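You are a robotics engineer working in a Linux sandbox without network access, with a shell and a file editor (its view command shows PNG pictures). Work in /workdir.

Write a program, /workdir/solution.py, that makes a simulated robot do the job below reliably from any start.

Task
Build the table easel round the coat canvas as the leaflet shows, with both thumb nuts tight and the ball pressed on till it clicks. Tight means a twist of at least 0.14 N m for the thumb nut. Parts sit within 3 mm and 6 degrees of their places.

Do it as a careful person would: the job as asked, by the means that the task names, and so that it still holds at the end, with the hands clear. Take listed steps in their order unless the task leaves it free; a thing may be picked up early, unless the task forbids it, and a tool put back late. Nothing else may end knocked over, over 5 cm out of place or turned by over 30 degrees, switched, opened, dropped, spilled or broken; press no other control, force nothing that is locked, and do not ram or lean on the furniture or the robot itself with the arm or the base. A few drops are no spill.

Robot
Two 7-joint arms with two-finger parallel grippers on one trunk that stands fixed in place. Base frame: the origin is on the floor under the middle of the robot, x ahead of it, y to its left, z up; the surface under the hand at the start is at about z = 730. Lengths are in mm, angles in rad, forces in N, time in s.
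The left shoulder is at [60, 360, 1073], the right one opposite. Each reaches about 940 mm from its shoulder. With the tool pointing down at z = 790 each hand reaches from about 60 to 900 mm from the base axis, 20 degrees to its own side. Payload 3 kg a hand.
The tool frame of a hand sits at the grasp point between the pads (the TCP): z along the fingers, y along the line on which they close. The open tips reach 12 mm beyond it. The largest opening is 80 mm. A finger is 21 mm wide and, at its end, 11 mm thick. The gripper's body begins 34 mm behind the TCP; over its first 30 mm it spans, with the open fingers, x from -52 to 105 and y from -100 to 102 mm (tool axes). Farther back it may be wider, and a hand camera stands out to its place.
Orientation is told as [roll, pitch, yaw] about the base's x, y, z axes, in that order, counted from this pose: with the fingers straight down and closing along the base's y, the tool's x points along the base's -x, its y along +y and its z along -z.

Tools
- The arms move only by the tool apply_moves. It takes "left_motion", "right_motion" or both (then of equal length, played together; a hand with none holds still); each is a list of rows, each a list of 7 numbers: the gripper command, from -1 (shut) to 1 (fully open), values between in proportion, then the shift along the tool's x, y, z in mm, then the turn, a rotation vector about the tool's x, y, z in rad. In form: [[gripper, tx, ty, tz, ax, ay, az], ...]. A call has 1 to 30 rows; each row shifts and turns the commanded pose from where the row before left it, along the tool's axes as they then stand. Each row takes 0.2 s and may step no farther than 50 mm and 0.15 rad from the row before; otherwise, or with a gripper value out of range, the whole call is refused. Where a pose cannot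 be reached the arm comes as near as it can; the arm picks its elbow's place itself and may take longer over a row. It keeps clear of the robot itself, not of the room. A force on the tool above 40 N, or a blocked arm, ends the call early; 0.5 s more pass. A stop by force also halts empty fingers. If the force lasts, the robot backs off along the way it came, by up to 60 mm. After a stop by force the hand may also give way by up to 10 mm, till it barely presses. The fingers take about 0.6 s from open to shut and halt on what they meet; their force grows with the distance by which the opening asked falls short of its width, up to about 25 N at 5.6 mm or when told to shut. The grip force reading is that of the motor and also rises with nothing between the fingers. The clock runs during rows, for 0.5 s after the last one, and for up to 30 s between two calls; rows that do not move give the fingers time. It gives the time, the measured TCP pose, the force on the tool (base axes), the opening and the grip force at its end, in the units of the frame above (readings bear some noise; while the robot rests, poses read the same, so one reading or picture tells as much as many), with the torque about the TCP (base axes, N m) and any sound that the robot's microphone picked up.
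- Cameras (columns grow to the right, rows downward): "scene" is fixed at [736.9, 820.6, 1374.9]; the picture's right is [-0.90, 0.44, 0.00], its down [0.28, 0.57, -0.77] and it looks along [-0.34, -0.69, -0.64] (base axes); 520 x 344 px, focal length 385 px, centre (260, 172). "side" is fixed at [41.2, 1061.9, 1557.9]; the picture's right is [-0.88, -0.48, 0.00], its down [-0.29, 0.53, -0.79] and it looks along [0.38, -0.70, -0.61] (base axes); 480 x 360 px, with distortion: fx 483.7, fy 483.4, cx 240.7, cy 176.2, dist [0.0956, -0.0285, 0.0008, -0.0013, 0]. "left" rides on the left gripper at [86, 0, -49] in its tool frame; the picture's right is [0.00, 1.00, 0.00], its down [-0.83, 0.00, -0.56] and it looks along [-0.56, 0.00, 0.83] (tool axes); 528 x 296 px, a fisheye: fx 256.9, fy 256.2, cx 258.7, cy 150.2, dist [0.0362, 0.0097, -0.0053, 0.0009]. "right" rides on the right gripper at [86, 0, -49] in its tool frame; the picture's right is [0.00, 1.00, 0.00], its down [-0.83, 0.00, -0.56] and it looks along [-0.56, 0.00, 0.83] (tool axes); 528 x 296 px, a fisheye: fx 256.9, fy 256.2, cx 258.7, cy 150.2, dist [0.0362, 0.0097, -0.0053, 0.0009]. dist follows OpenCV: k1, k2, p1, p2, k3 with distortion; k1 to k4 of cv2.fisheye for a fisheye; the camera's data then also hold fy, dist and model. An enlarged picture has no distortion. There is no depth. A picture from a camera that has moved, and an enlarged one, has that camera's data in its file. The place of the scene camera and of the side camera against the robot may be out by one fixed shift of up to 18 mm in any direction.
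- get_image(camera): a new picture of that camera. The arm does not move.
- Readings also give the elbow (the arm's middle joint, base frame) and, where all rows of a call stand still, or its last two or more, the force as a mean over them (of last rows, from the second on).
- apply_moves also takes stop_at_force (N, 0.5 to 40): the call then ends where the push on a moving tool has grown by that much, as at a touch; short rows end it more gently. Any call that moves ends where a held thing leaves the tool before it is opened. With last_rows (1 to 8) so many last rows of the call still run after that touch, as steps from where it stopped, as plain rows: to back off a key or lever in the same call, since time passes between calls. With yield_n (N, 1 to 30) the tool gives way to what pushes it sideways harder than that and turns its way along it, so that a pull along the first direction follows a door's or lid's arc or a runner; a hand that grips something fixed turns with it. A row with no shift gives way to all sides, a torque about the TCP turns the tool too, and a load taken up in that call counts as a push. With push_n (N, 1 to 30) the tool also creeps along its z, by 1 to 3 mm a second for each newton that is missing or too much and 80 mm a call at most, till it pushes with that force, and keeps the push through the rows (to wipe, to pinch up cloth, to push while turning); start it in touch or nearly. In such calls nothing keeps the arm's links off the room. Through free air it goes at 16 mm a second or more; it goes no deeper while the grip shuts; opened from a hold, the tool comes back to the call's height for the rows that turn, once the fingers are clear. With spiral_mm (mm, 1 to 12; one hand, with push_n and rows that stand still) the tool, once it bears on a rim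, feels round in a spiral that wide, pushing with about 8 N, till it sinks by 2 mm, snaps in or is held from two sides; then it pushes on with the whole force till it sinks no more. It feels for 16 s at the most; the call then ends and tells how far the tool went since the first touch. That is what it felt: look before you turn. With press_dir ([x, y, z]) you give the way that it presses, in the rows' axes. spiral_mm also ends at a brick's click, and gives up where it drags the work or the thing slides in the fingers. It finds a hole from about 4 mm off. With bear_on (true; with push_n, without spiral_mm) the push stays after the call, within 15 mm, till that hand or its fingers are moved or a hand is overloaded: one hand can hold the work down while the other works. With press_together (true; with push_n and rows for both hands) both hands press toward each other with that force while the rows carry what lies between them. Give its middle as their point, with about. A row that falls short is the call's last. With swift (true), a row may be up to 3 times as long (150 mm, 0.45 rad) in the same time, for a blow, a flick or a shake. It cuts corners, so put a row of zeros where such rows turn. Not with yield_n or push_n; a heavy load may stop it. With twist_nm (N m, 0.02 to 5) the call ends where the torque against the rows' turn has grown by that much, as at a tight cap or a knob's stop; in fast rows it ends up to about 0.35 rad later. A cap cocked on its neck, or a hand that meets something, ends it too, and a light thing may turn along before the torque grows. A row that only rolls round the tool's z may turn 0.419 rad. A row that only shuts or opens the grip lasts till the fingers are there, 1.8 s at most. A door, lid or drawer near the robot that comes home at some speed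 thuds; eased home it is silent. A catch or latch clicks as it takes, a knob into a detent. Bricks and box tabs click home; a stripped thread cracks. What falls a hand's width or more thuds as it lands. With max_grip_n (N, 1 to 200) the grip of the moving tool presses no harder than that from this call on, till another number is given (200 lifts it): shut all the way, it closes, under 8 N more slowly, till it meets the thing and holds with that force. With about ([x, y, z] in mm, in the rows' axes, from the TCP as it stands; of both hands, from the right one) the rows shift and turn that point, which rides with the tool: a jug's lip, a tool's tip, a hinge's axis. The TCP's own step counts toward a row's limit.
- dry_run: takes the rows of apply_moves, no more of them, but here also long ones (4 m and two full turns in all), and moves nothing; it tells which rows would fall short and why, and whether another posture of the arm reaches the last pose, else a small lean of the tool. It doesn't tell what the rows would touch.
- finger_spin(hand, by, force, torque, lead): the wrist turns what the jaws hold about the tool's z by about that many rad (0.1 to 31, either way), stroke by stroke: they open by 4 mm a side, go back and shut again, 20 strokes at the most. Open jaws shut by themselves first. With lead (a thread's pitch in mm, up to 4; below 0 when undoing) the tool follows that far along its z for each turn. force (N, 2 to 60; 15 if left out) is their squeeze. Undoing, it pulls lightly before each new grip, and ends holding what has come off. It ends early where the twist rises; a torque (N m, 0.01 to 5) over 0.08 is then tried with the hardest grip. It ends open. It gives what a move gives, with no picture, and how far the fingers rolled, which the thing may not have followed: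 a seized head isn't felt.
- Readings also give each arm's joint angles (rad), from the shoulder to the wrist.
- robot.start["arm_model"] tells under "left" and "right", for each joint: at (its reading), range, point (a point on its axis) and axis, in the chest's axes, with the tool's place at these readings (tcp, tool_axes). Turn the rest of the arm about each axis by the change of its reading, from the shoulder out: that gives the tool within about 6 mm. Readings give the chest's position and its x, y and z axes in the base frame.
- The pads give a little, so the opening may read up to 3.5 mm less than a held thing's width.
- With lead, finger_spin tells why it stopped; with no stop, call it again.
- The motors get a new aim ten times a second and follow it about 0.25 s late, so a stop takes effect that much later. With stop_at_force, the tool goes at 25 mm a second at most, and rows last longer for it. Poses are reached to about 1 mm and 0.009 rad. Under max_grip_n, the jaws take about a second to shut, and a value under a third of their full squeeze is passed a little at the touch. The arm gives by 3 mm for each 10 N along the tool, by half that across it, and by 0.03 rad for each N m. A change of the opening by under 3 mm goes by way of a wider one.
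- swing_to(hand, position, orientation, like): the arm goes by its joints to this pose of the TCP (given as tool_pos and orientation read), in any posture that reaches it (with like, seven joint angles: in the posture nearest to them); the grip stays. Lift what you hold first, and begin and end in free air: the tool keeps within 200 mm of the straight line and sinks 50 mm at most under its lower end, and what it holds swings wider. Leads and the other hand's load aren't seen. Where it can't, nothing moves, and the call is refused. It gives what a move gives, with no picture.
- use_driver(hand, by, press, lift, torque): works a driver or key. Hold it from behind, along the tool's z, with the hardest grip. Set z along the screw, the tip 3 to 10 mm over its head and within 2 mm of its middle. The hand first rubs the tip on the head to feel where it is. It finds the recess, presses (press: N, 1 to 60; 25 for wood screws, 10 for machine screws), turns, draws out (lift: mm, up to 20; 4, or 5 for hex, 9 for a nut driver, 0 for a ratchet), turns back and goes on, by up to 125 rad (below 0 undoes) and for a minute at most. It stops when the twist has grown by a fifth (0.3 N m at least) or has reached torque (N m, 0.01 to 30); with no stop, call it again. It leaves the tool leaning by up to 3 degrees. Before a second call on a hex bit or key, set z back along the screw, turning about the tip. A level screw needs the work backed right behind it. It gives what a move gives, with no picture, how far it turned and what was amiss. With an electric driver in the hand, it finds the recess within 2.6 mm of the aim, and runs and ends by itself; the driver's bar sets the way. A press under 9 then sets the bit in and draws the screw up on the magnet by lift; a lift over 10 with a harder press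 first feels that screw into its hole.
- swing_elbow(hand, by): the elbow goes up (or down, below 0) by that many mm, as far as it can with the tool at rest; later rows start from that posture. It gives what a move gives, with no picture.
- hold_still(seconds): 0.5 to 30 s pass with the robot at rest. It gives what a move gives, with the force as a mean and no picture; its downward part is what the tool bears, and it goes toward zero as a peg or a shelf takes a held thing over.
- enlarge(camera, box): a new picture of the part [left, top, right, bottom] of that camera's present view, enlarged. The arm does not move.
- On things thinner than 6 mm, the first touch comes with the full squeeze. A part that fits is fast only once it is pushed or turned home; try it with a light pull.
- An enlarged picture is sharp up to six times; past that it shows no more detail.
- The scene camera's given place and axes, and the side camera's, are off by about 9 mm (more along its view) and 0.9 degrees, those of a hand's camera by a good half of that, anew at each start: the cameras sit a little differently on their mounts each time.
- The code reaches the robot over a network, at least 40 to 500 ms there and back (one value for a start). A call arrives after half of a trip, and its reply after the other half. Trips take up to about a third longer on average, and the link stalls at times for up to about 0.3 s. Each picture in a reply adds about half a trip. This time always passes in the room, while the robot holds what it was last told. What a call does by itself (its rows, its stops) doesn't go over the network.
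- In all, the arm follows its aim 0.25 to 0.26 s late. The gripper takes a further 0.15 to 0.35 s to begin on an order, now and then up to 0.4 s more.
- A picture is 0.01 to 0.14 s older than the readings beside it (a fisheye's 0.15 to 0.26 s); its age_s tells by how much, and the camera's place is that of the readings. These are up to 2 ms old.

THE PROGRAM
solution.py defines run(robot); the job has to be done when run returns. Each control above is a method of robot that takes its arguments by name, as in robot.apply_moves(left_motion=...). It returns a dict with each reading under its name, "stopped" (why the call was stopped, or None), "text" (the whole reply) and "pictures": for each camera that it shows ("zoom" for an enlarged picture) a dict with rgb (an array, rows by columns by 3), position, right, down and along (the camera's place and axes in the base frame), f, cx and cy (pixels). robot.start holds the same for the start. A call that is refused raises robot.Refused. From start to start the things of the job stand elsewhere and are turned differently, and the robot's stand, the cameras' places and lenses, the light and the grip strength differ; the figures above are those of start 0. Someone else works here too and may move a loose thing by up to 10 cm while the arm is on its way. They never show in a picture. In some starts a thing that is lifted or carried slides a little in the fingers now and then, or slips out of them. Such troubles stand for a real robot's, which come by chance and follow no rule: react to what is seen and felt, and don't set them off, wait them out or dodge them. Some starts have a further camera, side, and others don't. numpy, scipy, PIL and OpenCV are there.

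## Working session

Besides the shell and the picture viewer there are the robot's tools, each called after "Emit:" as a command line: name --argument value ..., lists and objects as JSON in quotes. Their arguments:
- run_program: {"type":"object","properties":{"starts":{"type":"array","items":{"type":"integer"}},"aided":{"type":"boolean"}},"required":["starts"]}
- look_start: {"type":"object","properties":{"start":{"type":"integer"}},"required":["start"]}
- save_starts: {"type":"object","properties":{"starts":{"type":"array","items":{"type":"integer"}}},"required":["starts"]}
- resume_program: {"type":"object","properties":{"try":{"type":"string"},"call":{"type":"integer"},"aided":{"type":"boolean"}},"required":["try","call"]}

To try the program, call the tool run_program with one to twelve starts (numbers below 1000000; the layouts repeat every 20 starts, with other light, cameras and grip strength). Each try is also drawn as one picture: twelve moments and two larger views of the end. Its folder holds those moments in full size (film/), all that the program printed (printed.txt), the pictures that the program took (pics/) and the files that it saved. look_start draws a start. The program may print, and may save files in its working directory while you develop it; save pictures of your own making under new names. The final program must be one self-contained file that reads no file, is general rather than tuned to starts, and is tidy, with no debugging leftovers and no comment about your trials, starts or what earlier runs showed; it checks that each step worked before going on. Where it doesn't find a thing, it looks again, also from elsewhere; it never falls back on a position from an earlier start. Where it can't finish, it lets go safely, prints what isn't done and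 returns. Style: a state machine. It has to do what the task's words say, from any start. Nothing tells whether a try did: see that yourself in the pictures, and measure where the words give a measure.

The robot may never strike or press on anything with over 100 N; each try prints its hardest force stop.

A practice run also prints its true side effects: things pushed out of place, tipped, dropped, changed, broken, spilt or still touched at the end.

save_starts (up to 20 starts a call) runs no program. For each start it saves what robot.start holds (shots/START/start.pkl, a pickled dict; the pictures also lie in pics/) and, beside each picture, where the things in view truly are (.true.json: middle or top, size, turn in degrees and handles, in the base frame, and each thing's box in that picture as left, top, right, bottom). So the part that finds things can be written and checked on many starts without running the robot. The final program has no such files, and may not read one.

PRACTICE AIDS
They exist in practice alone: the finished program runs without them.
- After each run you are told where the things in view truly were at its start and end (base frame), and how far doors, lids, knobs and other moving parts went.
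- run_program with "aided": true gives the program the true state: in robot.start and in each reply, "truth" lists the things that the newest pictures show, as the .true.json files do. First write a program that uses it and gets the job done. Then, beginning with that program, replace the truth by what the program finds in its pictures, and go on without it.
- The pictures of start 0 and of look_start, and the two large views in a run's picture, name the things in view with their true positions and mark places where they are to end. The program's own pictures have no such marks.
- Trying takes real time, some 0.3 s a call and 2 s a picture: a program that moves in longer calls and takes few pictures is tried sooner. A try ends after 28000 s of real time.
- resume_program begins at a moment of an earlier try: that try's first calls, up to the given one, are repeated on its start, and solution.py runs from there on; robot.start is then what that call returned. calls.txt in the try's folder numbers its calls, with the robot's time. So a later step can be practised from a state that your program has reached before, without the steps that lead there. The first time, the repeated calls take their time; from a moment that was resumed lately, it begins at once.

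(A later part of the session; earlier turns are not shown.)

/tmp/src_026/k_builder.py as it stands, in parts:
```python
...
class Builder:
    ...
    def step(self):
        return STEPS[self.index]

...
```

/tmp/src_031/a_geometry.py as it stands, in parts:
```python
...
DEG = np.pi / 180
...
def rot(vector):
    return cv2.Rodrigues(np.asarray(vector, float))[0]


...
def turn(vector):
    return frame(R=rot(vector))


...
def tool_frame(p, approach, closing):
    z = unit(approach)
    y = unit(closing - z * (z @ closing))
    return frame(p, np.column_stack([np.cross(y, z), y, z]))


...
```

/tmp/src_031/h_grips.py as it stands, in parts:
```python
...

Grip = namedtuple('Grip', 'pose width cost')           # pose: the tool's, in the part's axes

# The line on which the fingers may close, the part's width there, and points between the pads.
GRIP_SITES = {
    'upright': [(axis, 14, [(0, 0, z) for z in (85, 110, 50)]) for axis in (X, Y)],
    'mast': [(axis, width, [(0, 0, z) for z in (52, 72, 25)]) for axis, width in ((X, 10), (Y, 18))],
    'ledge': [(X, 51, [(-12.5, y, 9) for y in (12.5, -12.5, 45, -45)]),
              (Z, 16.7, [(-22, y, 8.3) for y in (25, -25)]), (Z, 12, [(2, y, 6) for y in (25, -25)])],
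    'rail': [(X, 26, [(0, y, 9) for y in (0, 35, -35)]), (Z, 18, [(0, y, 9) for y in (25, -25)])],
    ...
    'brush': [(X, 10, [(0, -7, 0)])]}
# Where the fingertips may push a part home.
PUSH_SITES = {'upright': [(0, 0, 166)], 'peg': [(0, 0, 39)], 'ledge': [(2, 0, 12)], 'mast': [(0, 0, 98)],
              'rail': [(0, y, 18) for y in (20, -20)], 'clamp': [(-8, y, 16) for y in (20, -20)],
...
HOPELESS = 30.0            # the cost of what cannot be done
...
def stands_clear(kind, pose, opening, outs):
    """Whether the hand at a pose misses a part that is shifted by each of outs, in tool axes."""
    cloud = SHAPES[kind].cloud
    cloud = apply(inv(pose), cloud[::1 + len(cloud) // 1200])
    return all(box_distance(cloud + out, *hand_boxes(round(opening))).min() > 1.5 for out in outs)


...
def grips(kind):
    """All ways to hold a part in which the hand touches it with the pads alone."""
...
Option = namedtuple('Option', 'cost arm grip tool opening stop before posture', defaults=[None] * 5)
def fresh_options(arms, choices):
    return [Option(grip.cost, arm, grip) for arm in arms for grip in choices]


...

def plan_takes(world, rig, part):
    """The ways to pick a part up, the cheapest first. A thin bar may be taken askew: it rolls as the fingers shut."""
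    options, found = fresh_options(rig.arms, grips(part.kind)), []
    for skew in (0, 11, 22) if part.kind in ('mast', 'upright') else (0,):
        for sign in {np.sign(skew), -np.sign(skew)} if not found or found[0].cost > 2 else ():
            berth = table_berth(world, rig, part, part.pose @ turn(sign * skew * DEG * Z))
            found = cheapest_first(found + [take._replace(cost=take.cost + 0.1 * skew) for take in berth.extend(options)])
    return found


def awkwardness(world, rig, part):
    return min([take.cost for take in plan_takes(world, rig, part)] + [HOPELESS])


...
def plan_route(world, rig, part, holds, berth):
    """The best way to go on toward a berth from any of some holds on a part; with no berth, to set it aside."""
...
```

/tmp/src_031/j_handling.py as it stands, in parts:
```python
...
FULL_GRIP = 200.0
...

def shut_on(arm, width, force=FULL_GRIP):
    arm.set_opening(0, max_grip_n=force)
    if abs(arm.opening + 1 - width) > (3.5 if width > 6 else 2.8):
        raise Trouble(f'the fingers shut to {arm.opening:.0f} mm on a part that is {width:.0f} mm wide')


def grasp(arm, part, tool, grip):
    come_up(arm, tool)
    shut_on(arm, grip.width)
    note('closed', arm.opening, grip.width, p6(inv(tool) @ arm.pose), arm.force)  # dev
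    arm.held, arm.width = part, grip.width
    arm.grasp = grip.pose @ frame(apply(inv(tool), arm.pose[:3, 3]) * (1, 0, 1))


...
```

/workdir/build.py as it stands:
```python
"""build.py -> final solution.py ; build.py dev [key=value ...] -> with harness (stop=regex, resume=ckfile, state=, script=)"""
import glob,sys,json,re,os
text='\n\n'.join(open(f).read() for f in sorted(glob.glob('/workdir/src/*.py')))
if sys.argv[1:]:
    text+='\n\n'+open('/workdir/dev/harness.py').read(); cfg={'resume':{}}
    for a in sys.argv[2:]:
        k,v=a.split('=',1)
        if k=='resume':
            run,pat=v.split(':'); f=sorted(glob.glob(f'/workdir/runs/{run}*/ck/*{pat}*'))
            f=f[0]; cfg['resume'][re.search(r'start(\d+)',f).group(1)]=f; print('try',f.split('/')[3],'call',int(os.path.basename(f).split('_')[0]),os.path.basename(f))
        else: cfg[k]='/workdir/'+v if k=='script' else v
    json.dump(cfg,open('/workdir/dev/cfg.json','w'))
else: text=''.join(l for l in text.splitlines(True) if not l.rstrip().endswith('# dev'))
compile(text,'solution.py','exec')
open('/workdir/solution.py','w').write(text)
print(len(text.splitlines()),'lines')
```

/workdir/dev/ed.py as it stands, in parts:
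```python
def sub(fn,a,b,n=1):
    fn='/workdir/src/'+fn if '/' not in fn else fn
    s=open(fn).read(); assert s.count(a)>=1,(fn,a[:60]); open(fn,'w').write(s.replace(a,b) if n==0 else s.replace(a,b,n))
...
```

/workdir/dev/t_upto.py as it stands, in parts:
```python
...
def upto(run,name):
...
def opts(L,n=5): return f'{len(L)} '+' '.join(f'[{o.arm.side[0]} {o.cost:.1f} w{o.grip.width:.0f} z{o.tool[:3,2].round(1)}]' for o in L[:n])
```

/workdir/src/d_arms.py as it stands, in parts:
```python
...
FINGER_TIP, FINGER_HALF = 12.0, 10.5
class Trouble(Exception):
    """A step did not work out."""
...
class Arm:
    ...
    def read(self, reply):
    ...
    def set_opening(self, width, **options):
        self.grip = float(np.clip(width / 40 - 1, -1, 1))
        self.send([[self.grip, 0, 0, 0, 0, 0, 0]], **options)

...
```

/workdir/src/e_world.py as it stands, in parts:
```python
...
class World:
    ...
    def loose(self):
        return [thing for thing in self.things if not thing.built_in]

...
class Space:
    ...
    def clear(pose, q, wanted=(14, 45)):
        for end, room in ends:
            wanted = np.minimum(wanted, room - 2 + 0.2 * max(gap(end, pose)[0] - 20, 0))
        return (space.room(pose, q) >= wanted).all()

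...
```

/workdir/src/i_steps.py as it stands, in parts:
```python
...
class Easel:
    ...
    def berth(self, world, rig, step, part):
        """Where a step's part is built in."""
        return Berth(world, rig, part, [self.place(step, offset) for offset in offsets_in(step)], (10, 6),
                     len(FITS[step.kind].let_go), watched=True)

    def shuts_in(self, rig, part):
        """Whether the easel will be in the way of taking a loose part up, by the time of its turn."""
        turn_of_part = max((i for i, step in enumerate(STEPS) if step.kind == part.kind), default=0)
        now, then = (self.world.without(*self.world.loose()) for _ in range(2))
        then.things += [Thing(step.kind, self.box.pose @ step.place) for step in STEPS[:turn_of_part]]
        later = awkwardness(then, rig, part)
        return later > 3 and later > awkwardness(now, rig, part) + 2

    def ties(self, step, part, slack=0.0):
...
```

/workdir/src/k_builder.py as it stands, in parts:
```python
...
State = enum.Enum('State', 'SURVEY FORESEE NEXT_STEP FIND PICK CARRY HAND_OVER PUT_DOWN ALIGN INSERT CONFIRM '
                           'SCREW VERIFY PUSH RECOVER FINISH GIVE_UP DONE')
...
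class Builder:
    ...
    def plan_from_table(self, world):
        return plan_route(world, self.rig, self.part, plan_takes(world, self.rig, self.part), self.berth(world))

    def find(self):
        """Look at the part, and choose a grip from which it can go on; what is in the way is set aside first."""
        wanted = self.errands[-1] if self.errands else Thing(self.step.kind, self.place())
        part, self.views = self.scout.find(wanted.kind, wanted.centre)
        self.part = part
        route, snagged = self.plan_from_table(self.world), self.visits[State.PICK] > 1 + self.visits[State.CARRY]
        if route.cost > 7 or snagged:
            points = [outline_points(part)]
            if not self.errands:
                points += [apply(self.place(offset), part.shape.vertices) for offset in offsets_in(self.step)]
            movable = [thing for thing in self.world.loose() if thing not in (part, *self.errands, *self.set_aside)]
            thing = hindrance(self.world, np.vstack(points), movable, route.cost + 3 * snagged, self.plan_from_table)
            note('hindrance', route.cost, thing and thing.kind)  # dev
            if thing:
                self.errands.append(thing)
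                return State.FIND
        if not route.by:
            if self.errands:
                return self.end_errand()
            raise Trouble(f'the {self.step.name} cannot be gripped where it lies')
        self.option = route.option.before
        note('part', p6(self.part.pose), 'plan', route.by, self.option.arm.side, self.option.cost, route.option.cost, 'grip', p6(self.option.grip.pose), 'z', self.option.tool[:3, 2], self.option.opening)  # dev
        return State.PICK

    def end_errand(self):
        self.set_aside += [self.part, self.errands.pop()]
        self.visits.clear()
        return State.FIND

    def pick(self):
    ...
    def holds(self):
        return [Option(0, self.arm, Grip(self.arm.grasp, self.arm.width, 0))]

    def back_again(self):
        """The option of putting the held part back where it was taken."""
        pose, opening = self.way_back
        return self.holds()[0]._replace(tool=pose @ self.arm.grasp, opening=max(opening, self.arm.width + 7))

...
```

```bash
cd /workdir; cat src/e_world.py; cat src/g_scout.py
```

```text
# ---------------------------------------------------------------------------
# What stands where, and how an arm gets about between it
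# ---------------------------------------------------------------------------

TABLE_HEIGHT = 730.0
FAR = 40.0                 # clearances are not told apart beyond this
ALOOF = 80.0               # the further room that an arm is left for fine work
HAND_BALLS = [(0, -60, -75), (0, 60, -75), (70, 0, -70), (0, 0, -25)]


class Thing:
    """Something in the room, with its best known pose."""

    def __init__(self, kind, pose):
        self.kind, self.pose = kind, pose
        self.built_in = kind in ('mat', 'room', 'leaflet', 'box')

    @property
    def shape(self):
        return SHAPES[self.kind]

    @property
    def centre(self):
        return apply(self.pose, self.shape.centre)


class World:
    """The table with all that has been found on it."""

    def __init__(self, things=(), mat=None):
        self.things, self.mat = list(things), mat

    def without(self, *things):
        return World([thing for thing in self.things if thing not in things], self.mat)

    def floor(self, points):
        """The height of the mat or the table under the points."""
        points = np.asarray(points, float)
        if not self.mat:
            return np.full(points.shape[:-1], TABLE_HEIGHT + MAT_THICKNESS)
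        off_mat = (np.abs(apply(inv(self.mat.pose), points)[..., :2]) > MAT_HALF).any(-1)
        return self.mat.pose[2, 3] - MAT_THICKNESS * off_mat

    def lift(self, shape, pose):
        """How high a thing is over the mat or the table."""
        points = apply(pose, shape.cloud)
        return (points[:, 2] - self.floor(points)).min()

    def on_table(self, points):
        local = apply(inv(self.mat.pose), points)[..., :2]
        return ((local > TABLE[0] + 2) & (local < TABLE[1] - 2)).all(-1)

    def add(self, kind, pose):
        self.things.append(Thing(kind, pose))
        return self.things[-1]

    def loose(self):
        return [thing for thing in self.things if not thing.built_in]

    def solids(self, *but):
        return [(thing.shape, thing.pose) for thing in self.things if thing not in but]

    def standing(self):
        return [thing for thing in self.things if thing.kind not in ('mat', 'room')]

    def screens(self, *but):
        """The solids that hide or explain parts of a picture."""
        return [(thing.shape, thing.pose) for thing in self.standing() if thing not in but]


class Space:
    """What one arm has to keep clear of: the things and the other arm.

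    The other arm's links are left a wide berth, as the robot demands, and so is its hand at any poses ahead of it:
    close by, its moves are less true.
    """

    def __init__(self, world, arm, but=(), ahead=(), alone=False, around=None):
        self.world, self.arm = world, arm
        other = arm.rig.other(arm)
        solids = world.solids(arm.held, *but)
        self.balls, self.radii = np.zeros((0, 3)), np.zeros(0)
        if not alone:
            solids += [(hand_shape(round(other.opening)), pose) for pose in (other.pose, *ahead)]
            postures = [other.q, *(other.chain.solve(np.array(ahead), other.q)[0] if ahead else ())]
            balls = [*map(other.chain.links, postures), *[(apply(T, HAND_BALLS), np.full(4, 50.0)) for T in ahead]]
            self.balls, self.radii = map(np.concatenate, zip(*balls))
            self.radii = self.radii + ALOOF
        self.cloud = np.vstack([np.zeros((1, 3))] + [apply(T, shape.cloud) for shape, T in solids])
        self.tree = cKDTree(self.cloud, balanced_tree=False)
        if around:
            self.cloud = self.cloud[np.linalg.norm(self.cloud - around[0], axis=1) < around[1]]

    def height(self, poses, opening):
        """How far the hand's lowest point is over the table, for one pose or many."""
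        corners = box_corners(*hand_boxes(round(opening))).reshape(-1, 3)
        corners = corners @ np.swapaxes(poses[..., :3, :3], -1, -2) + poses[..., None, :3, 3]
        return (corners[..., 2] - self.world.floor(corners)).min(-1)

    def hand(self, pose, opening, far=FAR):
        """The hand's distance from all but the table."""
        boxes, back = hand_boxes(round(opening)), inv(pose)
        x, y, z = near = (back[:3, :3] @ self.cloud.T + back[:3, 3:]).astype(np.float32)
        slab = (np.abs(x) < 44 + far) & (np.abs(y) < 102 + far) | (np.abs(x - 29) < 81 + far) & (np.abs(y) < 18 + far)
        fingers = (np.abs(x) < FINGER_HALF + far) & (np.abs(y) < opening / 2 + 25 + far) & (z < FINGER_TIP + far)
        near = near[:, (z > -152 - far) & (slab & (z < far - 35) | fingers)]
        return min(box_distance(near.T, *boxes).min(initial=far),
                   (box_distance(apply(back, self.balls), *boxes) - self.radii).min(initial=far))

    def load(self, shape, pose):
        """A carried part's distance from other things, and its height over the table."""
        points = apply(pose, shape.cloud[::1 + len(shape.cloud) // 250])
        distance = min(self.tree.query(points, distance_upper_bound=FAR)[0].min(), FAR)
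        return distance, (points[:, 2] - self.world.floor(points)).min()

    def links(self, q, arm):
        """An arm's distance from everything."""
        balls, radii = arm.chain.links(q)
        apart = np.linalg.norm(balls[:, None] - self.balls, axis=2) - radii[:, None] - self.radii
        return min((self.tree.query(balls, distance_upper_bound=120)[0] - radii).min(), apart.min(initial=FAR),
                   (balls[:, 2] - radii - self.world.floor(balls)).min())

    def room(self, pose, q):
        """Distance from things and height over the table, of the arm as it is loaded now."""
        arm = self.arm
        room = np.array([min(self.hand(pose, arm.opening), self.links(q, arm)), self.height(pose, arm.opening)])
        if arm.held:
            room = np.minimum(room, self.load(arm.held.shape, pose @ inv(arm.grasp)))
        return room


def joint_path(arm, postures):
    """Tool poses and postures, close together, along straight moves of the joints."""
    chain, steps = arm.chain, [postures[0]]
    for a, b in zip(postures, postures[1:]):
        probe = chain.forward(np.linspace(a, b, 9))[0]
        size = max(max(d / 38, angle / 0.125) for d, angle in map(gap, probe, probe[1:]))
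        steps += list(np.linspace(a, b, int(8 * size) + 2)[1:])
    return chain.forward(np.array(steps))[0], steps


def legs(arm, a, b):
    """Postures from a on to b, between which the tool's way is nearly straight."""
    points = arm.chain.forward(np.linspace(a, b, 9))[0][:, :3, 3]
    bulge = np.linalg.norm(points - np.linspace(points[0], points[-1], 9), axis=1).max()
    if bulge < 110 and points[:, 2].min() > points[[0, -1], 2].min() - 25 and np.abs(b - a).max() < 1.9:
        return [b]
    return legs(arm, a, (a + b) / 2) + legs(arm, (a + b) / 2, b)


def routes(arm, goal):
    """Lists of poses to go by on the way to goal, the plainest first."""
    start, shoulder = arm.pose, arm.chain.points[1]
    yield []

    def raised(pose, height, inward=0.0):
        offset = inward * unit((shoulder - pose[:3, 3]) * (1, 1, 0))
        return shifted(pose, offset + max(height - pose[2, 3], 0) * Z)

    low, high = sorted((start[2, 3], goal[2, 3]))
    heights = sorted({high, high + 50, *(h for h in (900, 980, 1060, 1130, 1200) if h > high + 80)})
    for height in heights:
        yield [raised(start, height), raised(goal, height)]
        for inward in (90, 200):
            yield [raised(start, height, inward), raised(goal, height, inward)]
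    for height, back in itertools.product(heights[1:], (60, 130)):
        out, into = start @ frame(-back * Z), goal @ frame(-back * Z)
        yield [out, raised(out, height, back), raised(into, height, back), into]
    rest = rest_pose(arm)
    for lift in (0, 60, 140):
        yield [shifted(start, lift * Z), rest, shifted(goal, lift * Z)]


def rest_pose(arm):
    return frame((340, 0, TABLE_HEIGHT + 420) + 450 * arm.outward, TOOL_DOWN)


def grow_way(arm, first, last, clear):
    """A clear way between two postures, from two trees of moves that grow toward each other; or None."""
    rng, chain = np.random.default_rng(len(arm.snags)), arm.chain
    ends = chain.forward(np.array([first, last]))[0]
    poses = [shifted(between(*ends, rng.uniform()), rng.normal((-50, 0, 130), 120))
             @ turn(rng.normal(0, (0.25, 0.25, 0.7))) for _ in range(250)]
    samples, strains = chain.solve(np.array(poses))
    trees = [[[first]], [[last]]]                      # each holds the ways from its root

    def reach(tree, target):
        way = min(tree, key=lambda way: np.linalg.norm((way[-1] - target) * (2, 2, 1.5, 1.5, 0.7, 0.7, 0.5)))
        poses, steps = joint_path(arm, [way[-1], target])
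        passed = list(itertools.takewhile(lambda step: clear(*step), zip(poses[1:], steps[1:])))
        if passed:
            tree.append([*way, passed[-1][1]])
        return tree[-1] if passed else way

    for i, sample in enumerate(samples[strains < 3]):
        one = reach(trees[i % 2], sample)
        other = reach(trees[1 - i % 2], one[-1])
        if np.allclose(one[-1], other[-1]):
            return (one + other[-2::-1])[::1 if i % 2 == 0 else -1]
    return None


def plan_travel(world, arm, goal, like=None, hard=False):
    """The postures to go by on a clear way to goal, or None. If hard, a winding way will do."""
    space = Space(world, arm)
    (last,), (strain,) = arm.chain.solve(goal, like)
    if np.isinf(strain):
        return None
    ends = [(pose, space.room(pose, q)) for pose, q in ((arm.pose, arm.q), (goal, last))]

    def clear(pose, q, wanted=(14, 45)):
        for end, room in ends:
            wanted = np.minimum(wanted, room - 2 + 0.2 * max(gap(end, pose)[0] - 20, 0))
        return (space.room(pose, q) >= wanted).all()

    def open_way(postures, wanted=(14, 45)):
        poses, steps = joint_path(arm, postures)
        return all(clear(poses[i], steps[i], wanted) for i in np.argsort(np.arange(len(poses)) % 4, kind='stable'))

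    def plain_ways():
        for route in routes(arm, goal):
            starts = [arm.q if 2 * i < len(route) else last for i in range(len(route))]
            postures, strains = arm.chain.solve(np.array(route), np.array(starts)) if route else ((), [0])
            if max(strains) < strain + 3:
                yield [arm.q, *postures, last]

    way = next((way for wanted in ((30, 65), (14, 45)) for way in plain_ways() if open_way(way, wanted)), None)
    if not way and hard:
        way = grow_way(arm, arm.q, last, clear)
        for i in reversed(range(1, len(way or ()) - 1)):
            if open_way([way[i - 1], way[i + 1]]):
                del way[i]
    return way and [q for a, b in zip(way, way[1:]) for q in legs(arm, a, b)]


def take_leg(arm, pose, posture, halvings=2):
    """Go by the joints to a posture; a leg that the robot refuses is taken in halves."""
    try:
        arm.swing(pose, posture)
    except Refusal:
        if halvings:
            middle = (arm.q + posture) / 2
            take_leg(arm, arm.chain.forward(middle)[0][0], middle, halvings - 1)
            take_leg(arm, pose, posture, halvings - 1)
        elif np.abs(posture - arm.q).max() < 0.5:
            arm.move(*joint_path(arm, [arm.q, posture])[0][1:-1], pose, pace=12)
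        else:
            raise


def travel(world, arm, goal, like=None, way=None):
    """Take the hand to a pose through free air, in a posture near to like if that is given."""
    distance, angle = gap(arm.pose, goal)
    if distance < 2 and angle < 0.015:
        return
    way = way or plan_travel(world, arm, goal, like, hard=True)
    if not way:
        raise Trouble(f'the {arm.side} arm finds no clear way')
    for posture in way[:-1]:
        if np.abs(posture - arm.q).max() > 0.05:
            take_leg(arm, arm.chain.forward(posture)[0][0], posture)
    take_leg(arm, goal, way[-1])


def try_travel(world, arm, goal, like=None):
    """Tells whether there was a plain way to a pose, and the robot took it."""
    way = plan_travel(world, arm, goal, like)
    try:
        if way:
            travel(world, arm, goal, way=way)
    except Refusal:
        return False
    return bool(way)


def park(world, arm):
    travel(world, arm, rest_pose(arm))


@functools.lru_cache(maxsize=None)
def view_stations(elevations):
    """Camera poses at unit distance that look at the origin."""
    stations = []
    for elevation, azimuth, roll in itertools.product(elevations, range(0, 360, 24), (-35, 0, 35)):
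        a, e = azimuth * DEG, elevation * DEG
        along = np.array([np.cos(a) * np.cos(e), np.sin(a) * np.cos(e), -np.sin(e)])
        aside = np.clip((elevation - 56) * 0.4, -5, 12) * DEG
        stations.append(tool_frame(-along, along, Z) @ turn(roll * DEG * Z) @ turn(-aside * X))
    return np.array(stations)


def go_and_see(world, arm, points, distance, dislike, but=(), ahead=(), elevations=(84, 68, 54, 41, 29)):
    """Take the hand's camera to where it sees the points well; tells whether it got there.

    dislike gives a cost for each direction from the points to the camera.
    """
    middle, stations = points.mean(0), view_stations(elevations)
    space, screens = Space(world, arm, ahead=ahead), [*world.solids(*but), *arm.rig.other(arm).outline()]
    good = []
    for stretch in (1.0, 1.4, 1.9, 2.5):
        if len(good) > 3 and 1.2 * (stretch - 1) > sorted(good, key=lambda entry: entry[0])[1][0] - 0.2:
            break
        cameras = stations.copy()
        cameras[:, :3, 3] = middle + distance * stretch * stations[:, :3, 3]
        poses = cameras @ inv(MOUNT @ arm.camera.offset)
        postures, strains = arm.chain.solve(poses)
        costs = strains + dislike(stations[:, :3, 3]) + 1.2 * (stretch - 1) + 0.12 * np.abs(postures - arm.q).max(1)
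        for i in np.argsort(costs):
            if np.isinf(costs[i]) or (len(good) > 5 and costs[i] > sorted(cost for cost, _ in good)[3]):
                break
            if (space.room(poses[i], postures[i]) > (28, 55)).all():
                good.append((costs[i] + 6 * screened(cameras[i, :3, 3], points, screens).mean(), poses[i]))
    return any(try_travel(world, arm, pose) for _, pose in sorted(good, key=lambda entry: entry[0])[:10])
# ---------------------------------------------------------------------------
# Looking about with the hands' cameras
# ---------------------------------------------------------------------------

LOOSE = ('upright', 'upright', 'peg', 'peg', 'ledge', 'rail', 'nut', 'nut', 'mast', 'clamp', 'ball',
         'drawer', 'pot', 'brush')
CANVAS_STAND = frame((130, -275, 0))                   # on the mat
# Where the cameras stand over the mat, for each hand.
STATIONS = (((-240, 170), (-10, 170), (-130, -40)), ((-240, -300), (-10, -310), (-130, -140)))


def direction(azimuth, elevation):
    """From a thing toward a viewer; azimuth 0 is the robot's side of it (degrees)."""
    a, e = azimuth * DEG, elevation * DEG
    return np.array([-np.cos(a) * np.cos(e), np.sin(a) * np.cos(e), np.sin(e)])


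def outline_points(thing):
    return apply(thing.pose, thing.shape.cloud[::1 + len(thing.shape.cloud) // 40])


class Scout:
    """Finds the things on the table and keeps their poses up to date."""

    def __init__(self, rig, world):
        self.rig, self.world = rig, world
        self.box = None
        self.sweeps = 0

    def take_turn(self, arm):
        """Send the other arm out of the way."""
        park(self.world, self.rig.other(arm))
        return arm

    def nearer_arm(self, point):
        return min(self.rig.arms, key=lambda arm: np.linalg.norm(arm.chain.points[1] - point))

    def first_look(self):
        """Find the mat from high up."""
        world, views = self.world, []
        for arm in self.rig.arms:
            arm.move(shifted(arm.pose, 60 * Z), pace=20)
        for ahead, aside in ((400, 260), (500, 340), (300, 200)):
            for arm in self.rig.arms[::-1]:
                travel(world, arm, frame((ahead, 0, TABLE_HEIGHT + 500) + aside * arm.outward, TOOL_DOWN)
                       @ turn(0.1 * Y))
            for arm, y in itertools.product(self.rig.arms, (-260, 260)):
                views.append(arm.picture(arm.pose[:3, 3] * (1, 1, 0) + (220, y, TABLE_HEIGHT), 900))
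            pose = find_mat(views)
            if pose is not None:
                world.mat = world.add('mat', pose)
                world.add('room', pose)
                return views
        raise Trouble('the work mat is not in sight')

    def sweep(self):
        """Pictures of the whole table, from other places each time."""
        views, phase = [], 2.4 * self.sweeps
        stray = 70 * min(self.sweeps, 1) * np.array([np.cos(phase), np.sin(phase)])
        self.sweeps += 1
        for arm, stations in zip(self.rig.arms, STATIONS):
            self.take_turn(arm)
            for station in stations:
                pose = frame(apply(self.world.mat.pose, (*(station + stray), 400)) + 86 * X, TOOL_DOWN) @ turn(0.12 * Y)
                inward = unit((arm.chain.points[1] - pose[:3, 3]) * (1, 1, 0))
                choices = [shifted(pose, d * inward) for d in range(0, 400, 15)]
                pose = choices[np.argmin(np.maximum(arm.chain.solve(np.array(choices))[1], 1.0))]
                if try_travel(self.world, arm, pose):
                    views += [arm.picture(pose[:3, 3] + (50, y, -400), 470) for y in (-170, 170)]
        return views

    def table_area(self):
        return apply(self.world.mat.pose, (70, -110, 0)), (300, 560)

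    def find_prints(self, views):
        """Set out the room, the leaflet and the canvas anew round the mat; tells whether they were seen."""
        world, mat = self.world, self.world.mat.pose
        canvas = self.find_canvas(views, mat @ CANVAS_STAND)
        if canvas is None:
            return False
        world.things = [thing for thing in world.things if thing.kind not in ('room', 'leaflet', 'canvas')]
        world.add('room', mat)
        world.add('leaflet', find_print('leaflet', views, mat @ frame((240, 0, -MAT_THICKNESS)), (72, 150, 21))[1])
        world.add('canvas', canvas)
        return True

    @staticmethod
    def find_canvas(views, expected):
        for reach in ((6, 6, 0), (126, 126, 45)):
            score, pose = find_print('canvas', views, expected, reach)
            if score > 0.5:
                return pose
        return None

    def box_views(self, arm):
        """Pictures of the box from all round, which tell how the camera sits on the hand."""
        views = []
        for azimuth, elevation, distance in ((-60, 50, 270), (-75, 30, 180), (0, 30, 270), (0, 55, 160), (75, 30, 180),
                                             (60, 50, 270), (0, 84, 270)):
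            wish = direction(azimuth, elevation)
            if go_and_see(self.world, arm, outline_points(self.box), distance,
                          lambda directions: 3 * np.linalg.norm(directions - wish, axis=1), but=[self.box]):
                views.append(arm.picture(self.box.centre, 290))
        return views

    def survey(self):
        """Find everything, and calibrate the cameras on it."""
        world = self.world
        first, views = self.first_look(), []
        for _ in range(3):
            views += self.sweep()
            calibrate([world.mat], views, (16, 12, 10, 8, 6, 4, 3, 2))
            for view in first:
                view.correct()
            found = self.find_prints(views + first) and find_parts(
                world, ['box'], views + first, world.screens(), *self.table_area())
            note('fixed', p6(world.mat.pose), found and len(found), len(views))  # dev
            if found:
                break
            snap('fixed', views + first, [(SHAPES['mat'], world.mat.pose)])  # dev
        else:
            raise Trouble('the box or the canvas is not in sight')
        self.box = world.add('box', level(found[0][1]))
        for arm in self.rig.arms[::-1]:
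            views += self.box_views(self.take_turn(arm))
        calibrate([world.mat, self.box], views, (10, 8, 6, 5, 4, 3, 3, 2, 2, 1.5))
        self.find_prints(views)
        self.add_found(views, *self.table_area())
        sturdy = [part for part in world.loose() if MATERIAL.get(part.kind) == 'beech']
        calibrate([world.mat, self.box, *sturdy], views, (3, 2, 2, 1.5, 1, 1))
        self.search_blind_spots(views)

    def missing(self):
        return list((Counter(LOOSE) - Counter(thing.kind for thing in self.world.things)).elements())

    def add_found(self, views, middle, half):
        for kind, pose in find_parts(self.world, self.missing(), views, self.world.screens(), middle, half):
            self.world.add(kind, pose)

    def search_blind_spots(self, views):
        """While parts are missing, look at the places that the views show worst."""
        world, (middle, half) = self.world, self.table_area()
        spots = middle + [(x, y, 0) for x in range(-half[0], half[0], 20) for y in range(-half[1], half[1], 20)]
        reach = np.min([np.linalg.norm(spots - arm.chain.points[1], axis=1) for arm in self.rig.arms], 0)
        spots = spots[world.on_table(spots) & (reach < 900)] + 6 * Z
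        spots = spots[~screened(middle + 1e5 * Z, spots, self.world.screens())]
        shown = np.linalg.norm(spots - self.box.centre, axis=1) / 400
        for _ in range(4):
            if not self.missing():
                return
            for view in views:
                seen = view.contains(view.project(spots), 10) & ~view.hidden(spots, self.world.screens())
                shown += seen * unit(view.eye - spots)[:, 2] ** 2
            patch = np.linalg.norm(spots - spots[shown.argmin()], axis=1) < 80
            shown[patch] += 1.5
            views = self.look_round(spots[patch], 300, 260)
            self.add_found(views, spots[patch].mean(0), (130, 130))

    def look_round(self, points, size, distance, but=()):
        """Two pictures of some points, from well separated directions if the hand gets there."""
        views, middle = [], points.mean(0)
        arm = self.take_turn(self.nearer_arm(middle))

        def dislike(directions):
            cost = 0.4 * np.abs(directions[:, 2] - (0.9 if views else 0.62))
            return cost + sum(5 * np.maximum(directions @ unit(view.eye - middle) - 0.62, 0) for view in views)

        for _ in range(2):
            if go_and_see(self.world, arm, points, distance, dislike, but, elevations=(84, 68, 54, 41)):
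                views.append(arm.picture(middle, size))
        return views

    def inspect(self, part):
        """Look closely at a loose part and renew its pose; gives the views, or None if it is gone."""
        radius = part.shape.radius
        views = self.look_round(outline_points(part), 2 * radius + 50, max(170, 2.6 * radius), [part])
        if part.kind == 'canvas':
            pose = self.find_canvas(views, part.pose)
            found = [] if pose is None else [('canvas', pose)]
        else:
            kinds = ['peg', 'nut'] if MATERIAL[part.kind] == 'brass' else [part.kind]
            others = self.world.screens(part)
            found = [(kind, lay_flat(self.world, kind, pose, views, others)) for kind, pose in
                     find_parts(self.world, kinds, views, others, part.centre, (radius + 30,) * 2, part)]
        if not found:
            return None
        before = part.centre
        part.kind, part.pose = found[0]
        for near in self.world.loose():
            if 0 < np.linalg.norm(near.centre - part.centre) < radius + near.shape.radius + 30:
                near.pose = fit(near.shape, near.pose, views, (3, 2, 1.5, 1), (1.5, 1.5, 0.3, 0.003, 0.003, 0.02),
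                                self.world.screens(near))
        return views if np.linalg.norm(part.centre - before) < 15 else self.inspect(part)

    def take_stock(self):
        """Forget where the loose parts were, and find them all anew."""
        views = self.sweep()
        self.world.things = [thing for thing in self.world.things if thing.built_in or thing.kind == 'canvas']
        self.add_found(views, *self.table_area())
        self.search_blind_spots(views)

    def look_for(self, part):
        """Forget where a part was, and search round that place."""
        self.world.things.remove(part)
        middle = np.r_[part.centre[:2], self.world.floor(part.centre)]
        patch = middle + [(x, y, 10) for x in range(-90, 91, 45) for y in range(-90, 91, 45)]
        self.add_found(self.look_round(patch, 420, 330), middle, (190, 190))

    def find_box(self):
        """The box's pose, searched for round its last place."""
        middle = self.box.pose[:3, 3]
        patch = middle + [(x, y, 30) for x in (-130, 0, 130) for y in (-130, 0, 130)]
        views = self.look_round(patch, 560, 420, self.world.standing())
        others = [(part.shape, part.pose) for part in self.world.loose()]
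        for _, pose in find_parts(self.world, ['box'], views, others, middle, (220, 220), self.box):
            return level(shifted(pose, (middle[2] - pose[2, 3]) * Z))
        raise Trouble('the box is not in sight')

    def find(self, kind, near):
        """A loose part of a kind, freshly seen, with the views of it."""
        swept = False
        for _ in range(6):
            parts = [part for part in self.world.loose() if part.kind == kind]
            if parts:
                part = min(parts, key=lambda part: np.linalg.norm(part.centre - near))
                views = self.inspect(part)
                if not views:
                    self.look_for(part)
                elif part.kind == kind:
                    return part, views
            elif not swept:
                swept = True
                self.take_stock()
        raise Trouble(f'no {kind} is in sight')
```

```bash
cd /workdir; cat dev/harness.py; cat dev/t_plan.py; cat dev/t_upto.py; cat dev/ed.py; cat dev/lg.sh
```

```text
import resource,pickle,json,os,sys,time,types,traceback,glob
np.set_printoptions(precision=2,suppress=True,linewidth=200)
_D=types.SimpleNamespace(n=0,clock=0.0,log=None,stop=None,t0=time.time(),last=None)
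def p6(T): return np.r_[T[:3,3],np.degrees(rotvec(T))].round(2)
def note(*a):
    _D.troubles=getattr(_D,'troubles',0)+(a[0]=='TROUBLE')
    a=[tuple(round(float(y),2) for y in x) if isinstance(x,tuple) and all(isinstance(y,(int,float,np.number)) for y in x) else round(float(x),2) if isinstance(x,(float,np.floating)) else x for x in a]
    with open('log.txt','a') as f: print(f'[{_D.n} {_D.clock:.0f}s]',*a,file=f)
def snap(tag,views,things,others=()):
    ims=[]
    for view in views:
        im=view.rgb[:,:,::-1].copy()
        for sh,T in things:
            for q in visible_edges(sh,T,view,[o for o in others if o[1] is not T])[1]: cv2.circle(im,tuple(int(round(v*16)) for v in q),14,(0,0,255),-1,cv2.LINE_AA,4)
        ims.append(cv2.resize(im[::-1,::-1],(528,528)))
    if ims:
        os.makedirs('snap',exist_ok=True); cv2.imwrite(f'snap/{_D.n:04d}_{tag}.jpg',np.hstack(ims),[1,92])
        for v in views: v._cache={}
        _dump((views,[(next(k for k,s in SHAPES.items() if s is sh),T) for sh,T in things if any(s is sh for s in SHAPES.values())]),f'snap/{_D.n:04d}_{tag}.pkl')
class _Spy:
    def __init__(s,robot): s._r=robot; s.Refused=robot.Refused; s.start=robot.start
    def __getattr__(s,name):
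        f=getattr(s._r,name)
        def call(**k):
            _D.n+=1
            if time.time()-_D.t0>_D.real+200: print('capped'); raise _Stop()
            try: r=f(**k)
            except s.Refused as e: note('REFUSED',name,e); raise
            _D.clock=r.get('clock',_D.clock); _D.last=r
            with open('replies.txt','a') as o:
                print(_D.n,name,{a:(f'{len(b)} rows' if a.endswith('motion') else b) for a,b in k.items()},' | '.join(l for l in r.get('text','').split('\n') if not any(w in l for w in('elbow','chest'))),file=o)
            return r
        return call
class _P(pickle.Pickler):
    def persistent_id(s,o):
        if isinstance(o,_Spy): return ('robot',)
        if isinstance(o,State): return ('state',o.name)
        if isinstance(o,type) and globals().get(o.__name__) is o and o.__module__==State.__module__: return ('class',o.__name__)
        if isinstance(o,Shape):
            for k,v in SHAPES.items():
                if v is o: return ('shape',k)
            if len(o.solids)==8: return ('fingers',int(round(2*(np.abs(o.solids[0][:,1]).max()-12))))
            if len(o.solids)==len(hand_boxes(10)[0]): return ('hand',int(round(2*np.abs(o.solids[0][:,1]).min())))
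        return None
class _Any:
    def __new__(c,*a): return object.__new__(c)
def _dump(o,fn):
    with open(fn,'wb') as f: _P(f).dump(o)
def _load(fn,robot=None):
    class U(pickle.Unpickler):
        def persistent_load(s,p):
            return robot if p[0]=='robot' else State[p[1]] if p[0]=='state' else globals().get(p[1],_Any) if p[0]=='class' else SHAPES[p[1]] if p[0]=='shape' else finger_shape(p[1]) if p[0]=='fingers' else hand_shape(p[1])
    return U(open(fn,'rb')).load()
class _Stop(Exception): pass
def checkpoint(b):
    os.makedirs('ck',exist_ok=True); name=b.step.name.replace(' ','_') if b.step else '-'
    for v in b.views or (): v._cache={}
    st=b.rig.start; b.rig.start=None; _dump(b,f'ck/{_D.n:04d}_{name}_{b.state.name}.pkl'); b.rig.start=st
    note('==',name,b.state.name,f'cpu {time.process_time():.0f} real {time.time()-_D.t0:.0f} mem {resource.getrusage(0).ru_maxrss//1000}')
    if _D.troubles>=_D.most or _D.clock>_D.cap or time.time()-_D.t0>_D.real: print('capped'); raise _Stop()
    if _D.stop and re.search(_D.stop,f'{name} {b.state.name}') and _D.n>_D.n0: raise _Stop()
import re,ctypes
def _one_thread():
        for n in ('scipy_openblas_set_num_threads64_','scipy_openblas_set_num_threads'):
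            try: getattr(ctypes.CDLL(l),n)(1)
            except Exception: pass
_one_thread()
def run(robot):
    cv2.setNumThreads(1)
    cfg=json.load(open('/workdir/dev/cfg.json')); _D.stop=cfg.get('stop'); _D.most=int(cfg.get('most',99)); _D.cap=float(cfg.get('cap',2600)); _D.real=float(cfg.get('real',4000)); spy=_Spy(robot); _D.n0=0
    try:
        if robot.start.get('clock',1)>0.5:
            start=re.search(r'start(\d+)',os.getcwd()).group(1); fn=cfg['resume'][start]
            b=_load(fn,spy); _D.n=_D.n0=int(os.path.basename(fn).split('_')[0]); note('resumed',fn)
            for k in [k for k,v in vars(b).items() if hasattr(Builder,k) or isinstance(v,_Any)]: delattr(b,k)
            for k,v in vars(Builder(types.SimpleNamespace(start=pickle.load(open(f'/workdir/shots/{int(start)%20}/start.pkl','rb'))))).items():
                if k not in vars(b): setattr(b,k,v)
            if cfg.get('state'): b.state=State[cfg['state']]
        else: b=Builder(spy)
        start=re.search(r'start(\d+)',os.getcwd()).group(1)
        if cfg.get('skip'+start): STEPS[:]=[s for s in STEPS if not re.search(cfg['skip'+start],s.name)]
        if cfg.get('script'): exec(open(cfg['script']).read(),{**globals(),'b':b})
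        else: b.run(); checkpoint(b)
    except _Stop: print('stopped as asked')
    except Exception: note(traceback.format_exc()); print(traceback.format_exc()[-600:])
"""offline rehearsal of the plans (grips, routes, travel) on a surveyed world: t_plan.py RUN [RUN...]"""
exec(open('/workdir/dev/lib.py').read())
cv2.setNumThreads(1)
def note(*a): pass
def flat(w,part):
    if part.kind=='canvas': return
    up=part.pose[2,:3]
    c=[u for u in (*np.eye(3),*-np.eye(3)) if u@up>0.995]
    T=part.pose
    if c and part.kind!='clamp': T=nudge(part.pose,part.centre,np.r_[0,0,0,rotvec(swing(part.pose[:3,:3]@c[0],Z))])
    lift=w.lift(part.shape,T); part.pose=shifted(T,-lift*Z) if lift<4 else T
def put(arm,pose,q): arm.pose=arm.aim=pose; arm.q=q
def go(w,arm,goal,like,tag):
    t=time.time(); way=plan_travel(w,arm,goal,like); how=''
    if not way: way=plan_travel(w,arm,goal,like,True); how='RRT'
    if not way: print('     NO WAY',tag); q=arm.chain.solve(goal,like)[0][0]
    else: q=way[-1]
    if how and way: print('     RRT',tag,len(way),f'{time.time()-t:.0f}s')
    put(arm,goal,q)
def rehearse(b,only=None):
    w,rig=b.world,b.rig
    for k in [k for k in vars(b) if hasattr(Builder,k)]: delattr(b,k)
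    for a in rig.arms:
        a.chain.middle=(a.chain.low+a.chain.high)/2; a.snags=[]; a.held=None; put(a,rest_pose(a),a.chain.solve(rest_pose(a))[0][0])
    for t in w.loose(): flat(w,t)
    b.easel=E=Easel(w,b.scout.box); b.set_aside=[]
    def find(kind,near):
        return min([t for t in w.loose() if t.kind==kind],key=lambda t:np.linalg.norm(t.centre-near)),None
    b.scout.find=find
    t=time.time(); b.foresee(); print('  errands',[(t.kind,t.centre.round(0)) for t in b.errands],f'{time.time()-t:.0f}s',flush=True)
    for st in STEPS:
        b.step=st; b.set_aside=[]; place=E.box.pose@st.place
        if not [t for t in w.loose() if t.kind==st.kind]: print('  no',st.kind); E.parts[st.name]=Thing(st.kind,place); continue
        for k in range(8):
            t=time.time(); last={}; orig=Builder.plan_from_table
            def spy(world):
                r=orig(b,world); last.setdefault('r',r); return r
            b.plan_from_table=spy
            try: s=b.find()
            except Trouble as e: print('  FAIL',st.name,b.part.centre,b.part.pose[:3,2],flush=True); break
            r=last['r']; part=b.part
            if s is State.FIND: print(f'   {part.kind} cost {r.cost:.1f} -> errands',[t.kind for t in b.errands],f'{time.time()-t:.0f}s',flush=True); continue
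            L=r.option; p=L.before; arm=p.arm
            if r.cost>3.5 or r.by!='direct' or VERB: print(f'  {st.name:15s} {part.kind} {time.time()-t:.0f}s {r.by[:4]} {arm.side[0]} {p.cost:.1f}/{r.cost:.1f} at',p.grip.pose[:3,3].round(0),'z',p.tool[:3,2].round(1),'->',L.tool[:3,3].round(0),'z',L.tool[:3,2].round(1),L.stop,flush=True)
            arm.opening=p.opening; go(w,arm,p.tool@frame(-STROKE*Z),p.posture,'take')
            T=shifted(p.tool,60*Z); put(arm,T,arm.chain.solve(T,p.posture)[0][0]); arm.held=part; arm.opening=p.grip.width
            if r.by=='hand_over':
                arm.grasp=p.grip.pose; go(w,arm,next(meetings(w,arm,L)),None,'meet'); arm.held=None; put(arm,rest_pose(arm),arm.chain.solve(rest_pose(arm))[0][0]); break
            if r.by=='stopover':
                best=None
                for up,_ in STEADY_RESTS[part.kind]:
                    for S in symmetries(part.kind):
                        P=L.tool@inv(S@p.grip.pose)
                        if (P[:3,:3]@up)[2]>0.999 and best is None: best=P,S@p.grip.pose
                part.pose,arm.grasp=best; go(w,arm,shifted(L.tool,60*Z),L.posture,'put')
            else:
                berth=b.berth(w); arm.grasp=inv(berth.way[0])@L.tool; go(w,arm,berth.way[-1]@arm.grasp,L.posture,'carry')
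                part.pose=place; T=berth.way[L.stop]@arm.grasp@frame(-STROKE*Z); put(arm,T,arm.chain.solve(T,L.posture)[0][0])
            arm.held=None; arm.opening=L.opening; go(w,arm,rest_pose(arm),None,'park')
            if r.by=='direct': break
            if b.errands: b.end_errand()
        part=b.part; part.pose=place; part.built_in=True; E.parts[st.name]=part
        if st.kind=='nut':
            t=time.time(); S,o=plan_stroke(w,rig,part,place); print(f'     stroke {o.arm.side} {o.cost:.1f} n={len(S)} lean {np.degrees(np.arccos(min(1,-S[0][:3,2]@place[:3,2]))):.0f} {time.time()-t:.0f}s')
VERB='-v' in sys.argv
if __name__=='__main__':
  for s in sys.argv[1:]:
    if s[0]=='-': continue
    b=ck(s,'_FIND'); t=time.time()
    print('start',s,b.scout.box.pose[:3,3],flush=True); rehearse(b); print(f'  total {time.time()-t:.0f}s')
import sys; sys.argv=['x']
exec(open('/workdir/dev/t_plan.py').read())
def upto(run,name):
    b=ck(run,'_FIND'); w,rig=b.world,b.rig
    for a in rig.arms:
        a.chain.middle=(a.chain.low+a.chain.high)/2; a.snags=[]; a.held=None; put(a,rest_pose(a),a.chain.solve(rest_pose(a))[0][0])
    for t in w.loose(): flat(w,t)
    b.easel=E=Easel(w,b.scout.box); b.errands=[]; b.set_aside=[]
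    for st in STEPS:
        place=E.box.pose@st.place
        part=min([t for t in w.loose() if t.kind==st.kind],key=lambda t:np.linalg.norm(t.centre-place[:3,3]))
        b.step,b.part=st,part
        if st.name==name: return b
        part.pose=place; part.built_in=True; E.parts[st.name]=part
def opts(L,n=5): return f'{len(L)} '+' '.join(f'[{o.arm.side[0]} {o.cost:.1f} w{o.grip.width:.0f} z{o.tool[:3,2].round(1)}]' for o in L[:n])
def sub(fn,a,b,n=1):
    fn='/workdir/src/'+fn if '/' not in fn else fn
    s=open(fn).read(); assert s.count(a)>=1,(fn,a[:60]); open(fn,'w').write(s.replace(a,b) if n==0 else s.replace(a,b,n))
def cut(fn,a,b,new):
    """replace from the start of a up to (not including) b; b=None: to the end"""
    fn='/workdir/src/'+fn if '/' not in fn else fn
    s=open(fn).read(); i=s.index(a); j=len(s) if b is None else s.index(b,i+1); open(fn,'w').write(s[:i]+new+s[j:])
#!/bin/bash
# lg.sh RUN [grep-pattern] [width]: compact log
f=/workdir/runs/$1/log.txt; [ -f $f ] || f=$(ls /workdir/runs/$1*/log.txt)
sed -e 's/array(//g; s/\])/]/g; s/np.float64//g; s/  */ /g; s/\[ /[/g; s/ \]/]/g; s/ cpu.*//; s/ [0-9]*s\]/]/; s/\b0\./\./g' $f | grep -E "${2:-.}" | cut -c1-${3:-230}
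```

```bash
cd /workdir; cat > /tmp/e1.py <<'EOF'
exec(open('/workdir/dev/ed.py').read())
sub('h_grips.py',"""Grip = namedtuple('Grip', 'pose width cost')           # pose: the tool's, in the part's axes
""","""# pose: the tool's, in the part's axes; slack: by how much the width may shrink as the part turns between the pads.
Grip = namedtuple('Grip', 'pose width cost slack', defaults=[0])
""")
sub('h_grips.py',"""# Where the fingertips may push a part home.
""","""# How far askew (degrees) the fingers may close on a lying part, its width that way, and the middle along it.
PINCH_SITES = {'peg': [(25, 20.6, 28.3), (45, 26, 27), (68, 39, 19.5)]}
# Where the fingertips may push a part home.
""")
sub('h_grips.py','''@functools.lru_cache(maxsize=None)
def pokes(kind):''','''@functools.lru_cache(maxsize=None)
def pinches(kind):
    """Rough grips, good enough to take a part out of a tight corner and set it aside."""
    found = []
    for (skew, width, middle), side, tilt, depth, flip in itertools.product(
            PINCH_SITES.get(kind, ()), (1, -1), np.arange(-50, 51, 10) * DEG, (4.7, 3), (1, -1)):
        closing = rot(side * skew * DEG * X) @ Y
        corner = FINGER_TIP * np.cos(tilt) + FINGER_HALF * abs(np.sin(tilt))
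        pose = tool_frame((depth - corner, 0, middle), rot(tilt * closing) @ X, flip * closing)
        if stands_clear(kind, pose, width + 6, (0 * Z, 20 * Z)):
            found.append(Grip(pose, width, 3 + skew / 40 + 0.003 * (11 - depth) ** 3, width - GRIP_SITES[kind][0][1]))
    return found


@functools.lru_cache(maxsize=None)
def pokes(kind):''')
sub('h_grips.py','''def plan_takes(world, rig, part):
    """The ways to pick a part up, the cheapest first. A thin bar may be taken askew: it rolls as the fingers shut."""
    options, found = fresh_options(rig.arms, grips(part.kind)), []
''','''def plan_takes(world, rig, part, rough=False):
    """The ways to pick a part up, the cheapest first. A thin bar may be taken askew: it rolls as the fingers shut."""
    options, found = fresh_options(rig.arms, grips(part.kind) + rough * pinches(part.kind)), []
''')
sub('j_handling.py','''def shut_on(arm, width, force=FULL_GRIP):
    arm.set_opening(0, max_grip_n=force)
    if abs(arm.opening + 1 - width) > (3.5 if width > 6 else 2.8):
''','''def shut_on(arm, width, force=FULL_GRIP, slack=0.0):
    arm.set_opening(0, max_grip_n=force)
    if abs(arm.opening + 1 - width + slack / 2) > (3.5 if width > 6 else 2.8) + slack / 2:
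''')
sub('j_handling.py','''    shut_on(arm, grip.width)
''','''    shut_on(arm, grip.width, slack=grip.slack)
''')
sub('j_handling.py','''arm.held, arm.width = part, grip.width''','''arm.held, arm.width = part, grip.width - grip.slack''')
sub('k_builder.py','''        return [Option(0, self.arm, Grip(self.arm.grasp, self.arm.width, 0))]''','''        return [Option(0, self.arm, Grip(self.arm.grasp, max(self.arm.width, self.arm.opening - 2), 0))]''')
sub('k_builder.py','''opening=max(opening, self.arm.width + 7))''','''opening=max(opening, self.arm.opening + 8))''')
sub('k_builder.py','''        return plan_route(world, self.rig, self.part, plan_takes(world, self.rig, self.part), self.berth(world))
''','''        takes = plan_takes(world, self.rig, self.part, rough=bool(self.errands))
        return plan_route(world, self.rig, self.part, takes, self.berth(world))
''')
sub('k_builder.py','''            if self.errands:
                return self.end_errand()
            raise Trouble(f'the {self.step.name} cannot be gripped where it lies')
''','''            if self.errands:
                return self.end_errand()
            if part in self.set_aside:
                self.set_aside = []
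                raise Trouble(f'the {self.step.name} cannot be gripped where it lies')
            self.errands.append(part)
            return State.FIND
''')
sub('k_builder.py','''        self.set_aside += [self.part, self.errands.pop()]
        self.visits.clear()
        return State.FIND
''','''        self.set_aside += [self.part, self.errands.pop()]
        self.visits = Counter({State.RECOVER: self.visits[State.RECOVER]})
        return State.FIND
''')
sub('i_steps.py','''        return later > 3 and later > awkwardness(now, rig, part) + 2
''','''        return later > 3 and later > min(awkwardness(now, rig, part) + 2, HOPELESS - 1)
''')
sub('i_steps.py','''"""Whether the easel will be in the way of taking a loose part up, by the time of its turn."""''','''"""Whether the box or the easel will be in the way of taking a loose part up, by the time of its turn."""''')
EOF
python3 /tmp/e1.py; python3 build.py dev
cat > /tmp/t1.py <<'EOF'
exec(open('/workdir/dev/t_upto.py').read())
print(len(pinches('peg')))
for run in ('031_start18','030_start15'):
    b=upto(run,'right upright'); w=b.world
    for p in w.loose():
        if p.kind=='peg':
            t=time.time(); print(run,p.centre,p.pose[:3,2],b.scout.box.pose[:3,3],opts(plan_takes(w,b.rig,p)),'|',opts(plan_takes(w,b.rig,p,True)),time.time()-t,flush=True)
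EOF
OPENBLAS_NUM_THREADS=1 python3 /tmp/t1.py
```

```text
3078 lines
254
031_start18 [503.27 -36.13 744.68] [-0.68  0.73  0.  ] [537.69  79.77 738.84] 0  | 30 [l 5.3 w26 z[ 0.   0.2 -1. ]] [r 5.3 w26 z[-0.  0. -1.]] [l 5.3 w26 z[-0.  0. -1.]] [l 5.3 w26 z[ 0.   0.3 -0.9]] [r 5.4 w26 z[ 0.   0.2 -1. ]] 2.596482992172241
031_start18 [339.74  31.45 744.68] [-0.99 -0.15  0.  ] [537.69  79.77 738.84] 306 [r 1.3 w13 z[-0.2 -0.  -1. ]] [r 1.3 w13 z[-0.2 -0.  -1. ]] [l 1.3 w13 z[-0.2 -0.  -1. ]] [l 1.3 w13 z[-0.2 -0.  -1. ]] [r 1.4 w13 z[-0.3 -0.1 -0.9]] | 701 [r 1.3 w13 z[-0.2 -0.  -1. ]] [r 1.3 w13 z[-0.2 -0.  -1. ]] [l 1.3 w13 z[-0.2 -0.  -1. ]] [l 1.3 w13 z[-0.2 -0.  -1. ]] [r 1.4 w13 z[-0.3 -0.1 -0.9]] 5.4551708698272705
030_start15 [847.46  40.31 746.49] [ 0.6  -0.79 -0.15] [737.22 130.54 737.81] 0  | 3 [l 7.4 w21 z[ 0.4 -0.1 -0.9]] [l 7.7 w21 z[ 0.4 -0.1 -0.9]] [l 8.1 w26 z[ 0.4 -0.1 -0.9]] 1.9650239944458008
030_start15 [ 749.26 -229.69  739.19] [ 0.63 -0.75 -0.2 ] [737.22 130.54 737.81] 4 [r 2.4 w39 z[-0.1  0.2 -1. ]] [r 2.5 w39 z[-0.1  0.2 -1. ]] [r 3.0 w39 z[-0.1  0.2 -1. ]] [r 3.5 w39 z[-0.2  0.1 -1. ]] | 24 [r 2.4 w39 z[-0.1  0.2 -1. ]] [r 2.5 w39 z[-0.1  0.2 -1. ]] [r 3.0 w39 z[-0.1  0.2 -1. ]] [r 3.5 w39 z[-0.2  0.1 -1. ]] [r 5.5 w26 z[ 0.1  0.7 -0.7]] 1.5565671920776367
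```

```bash
cd /workdir; python3 build.py dev most=10 cap=3300 real=4500 skip23=nut skip32=nut skip25=nut; cat dev/cfg.json
```

```text
3078 lines
{"resume": {}, "most": "10", "cap": "3300", "real": "4500", "skip23": "nut", "skip32": "nut", "skip25": "nut"}
```

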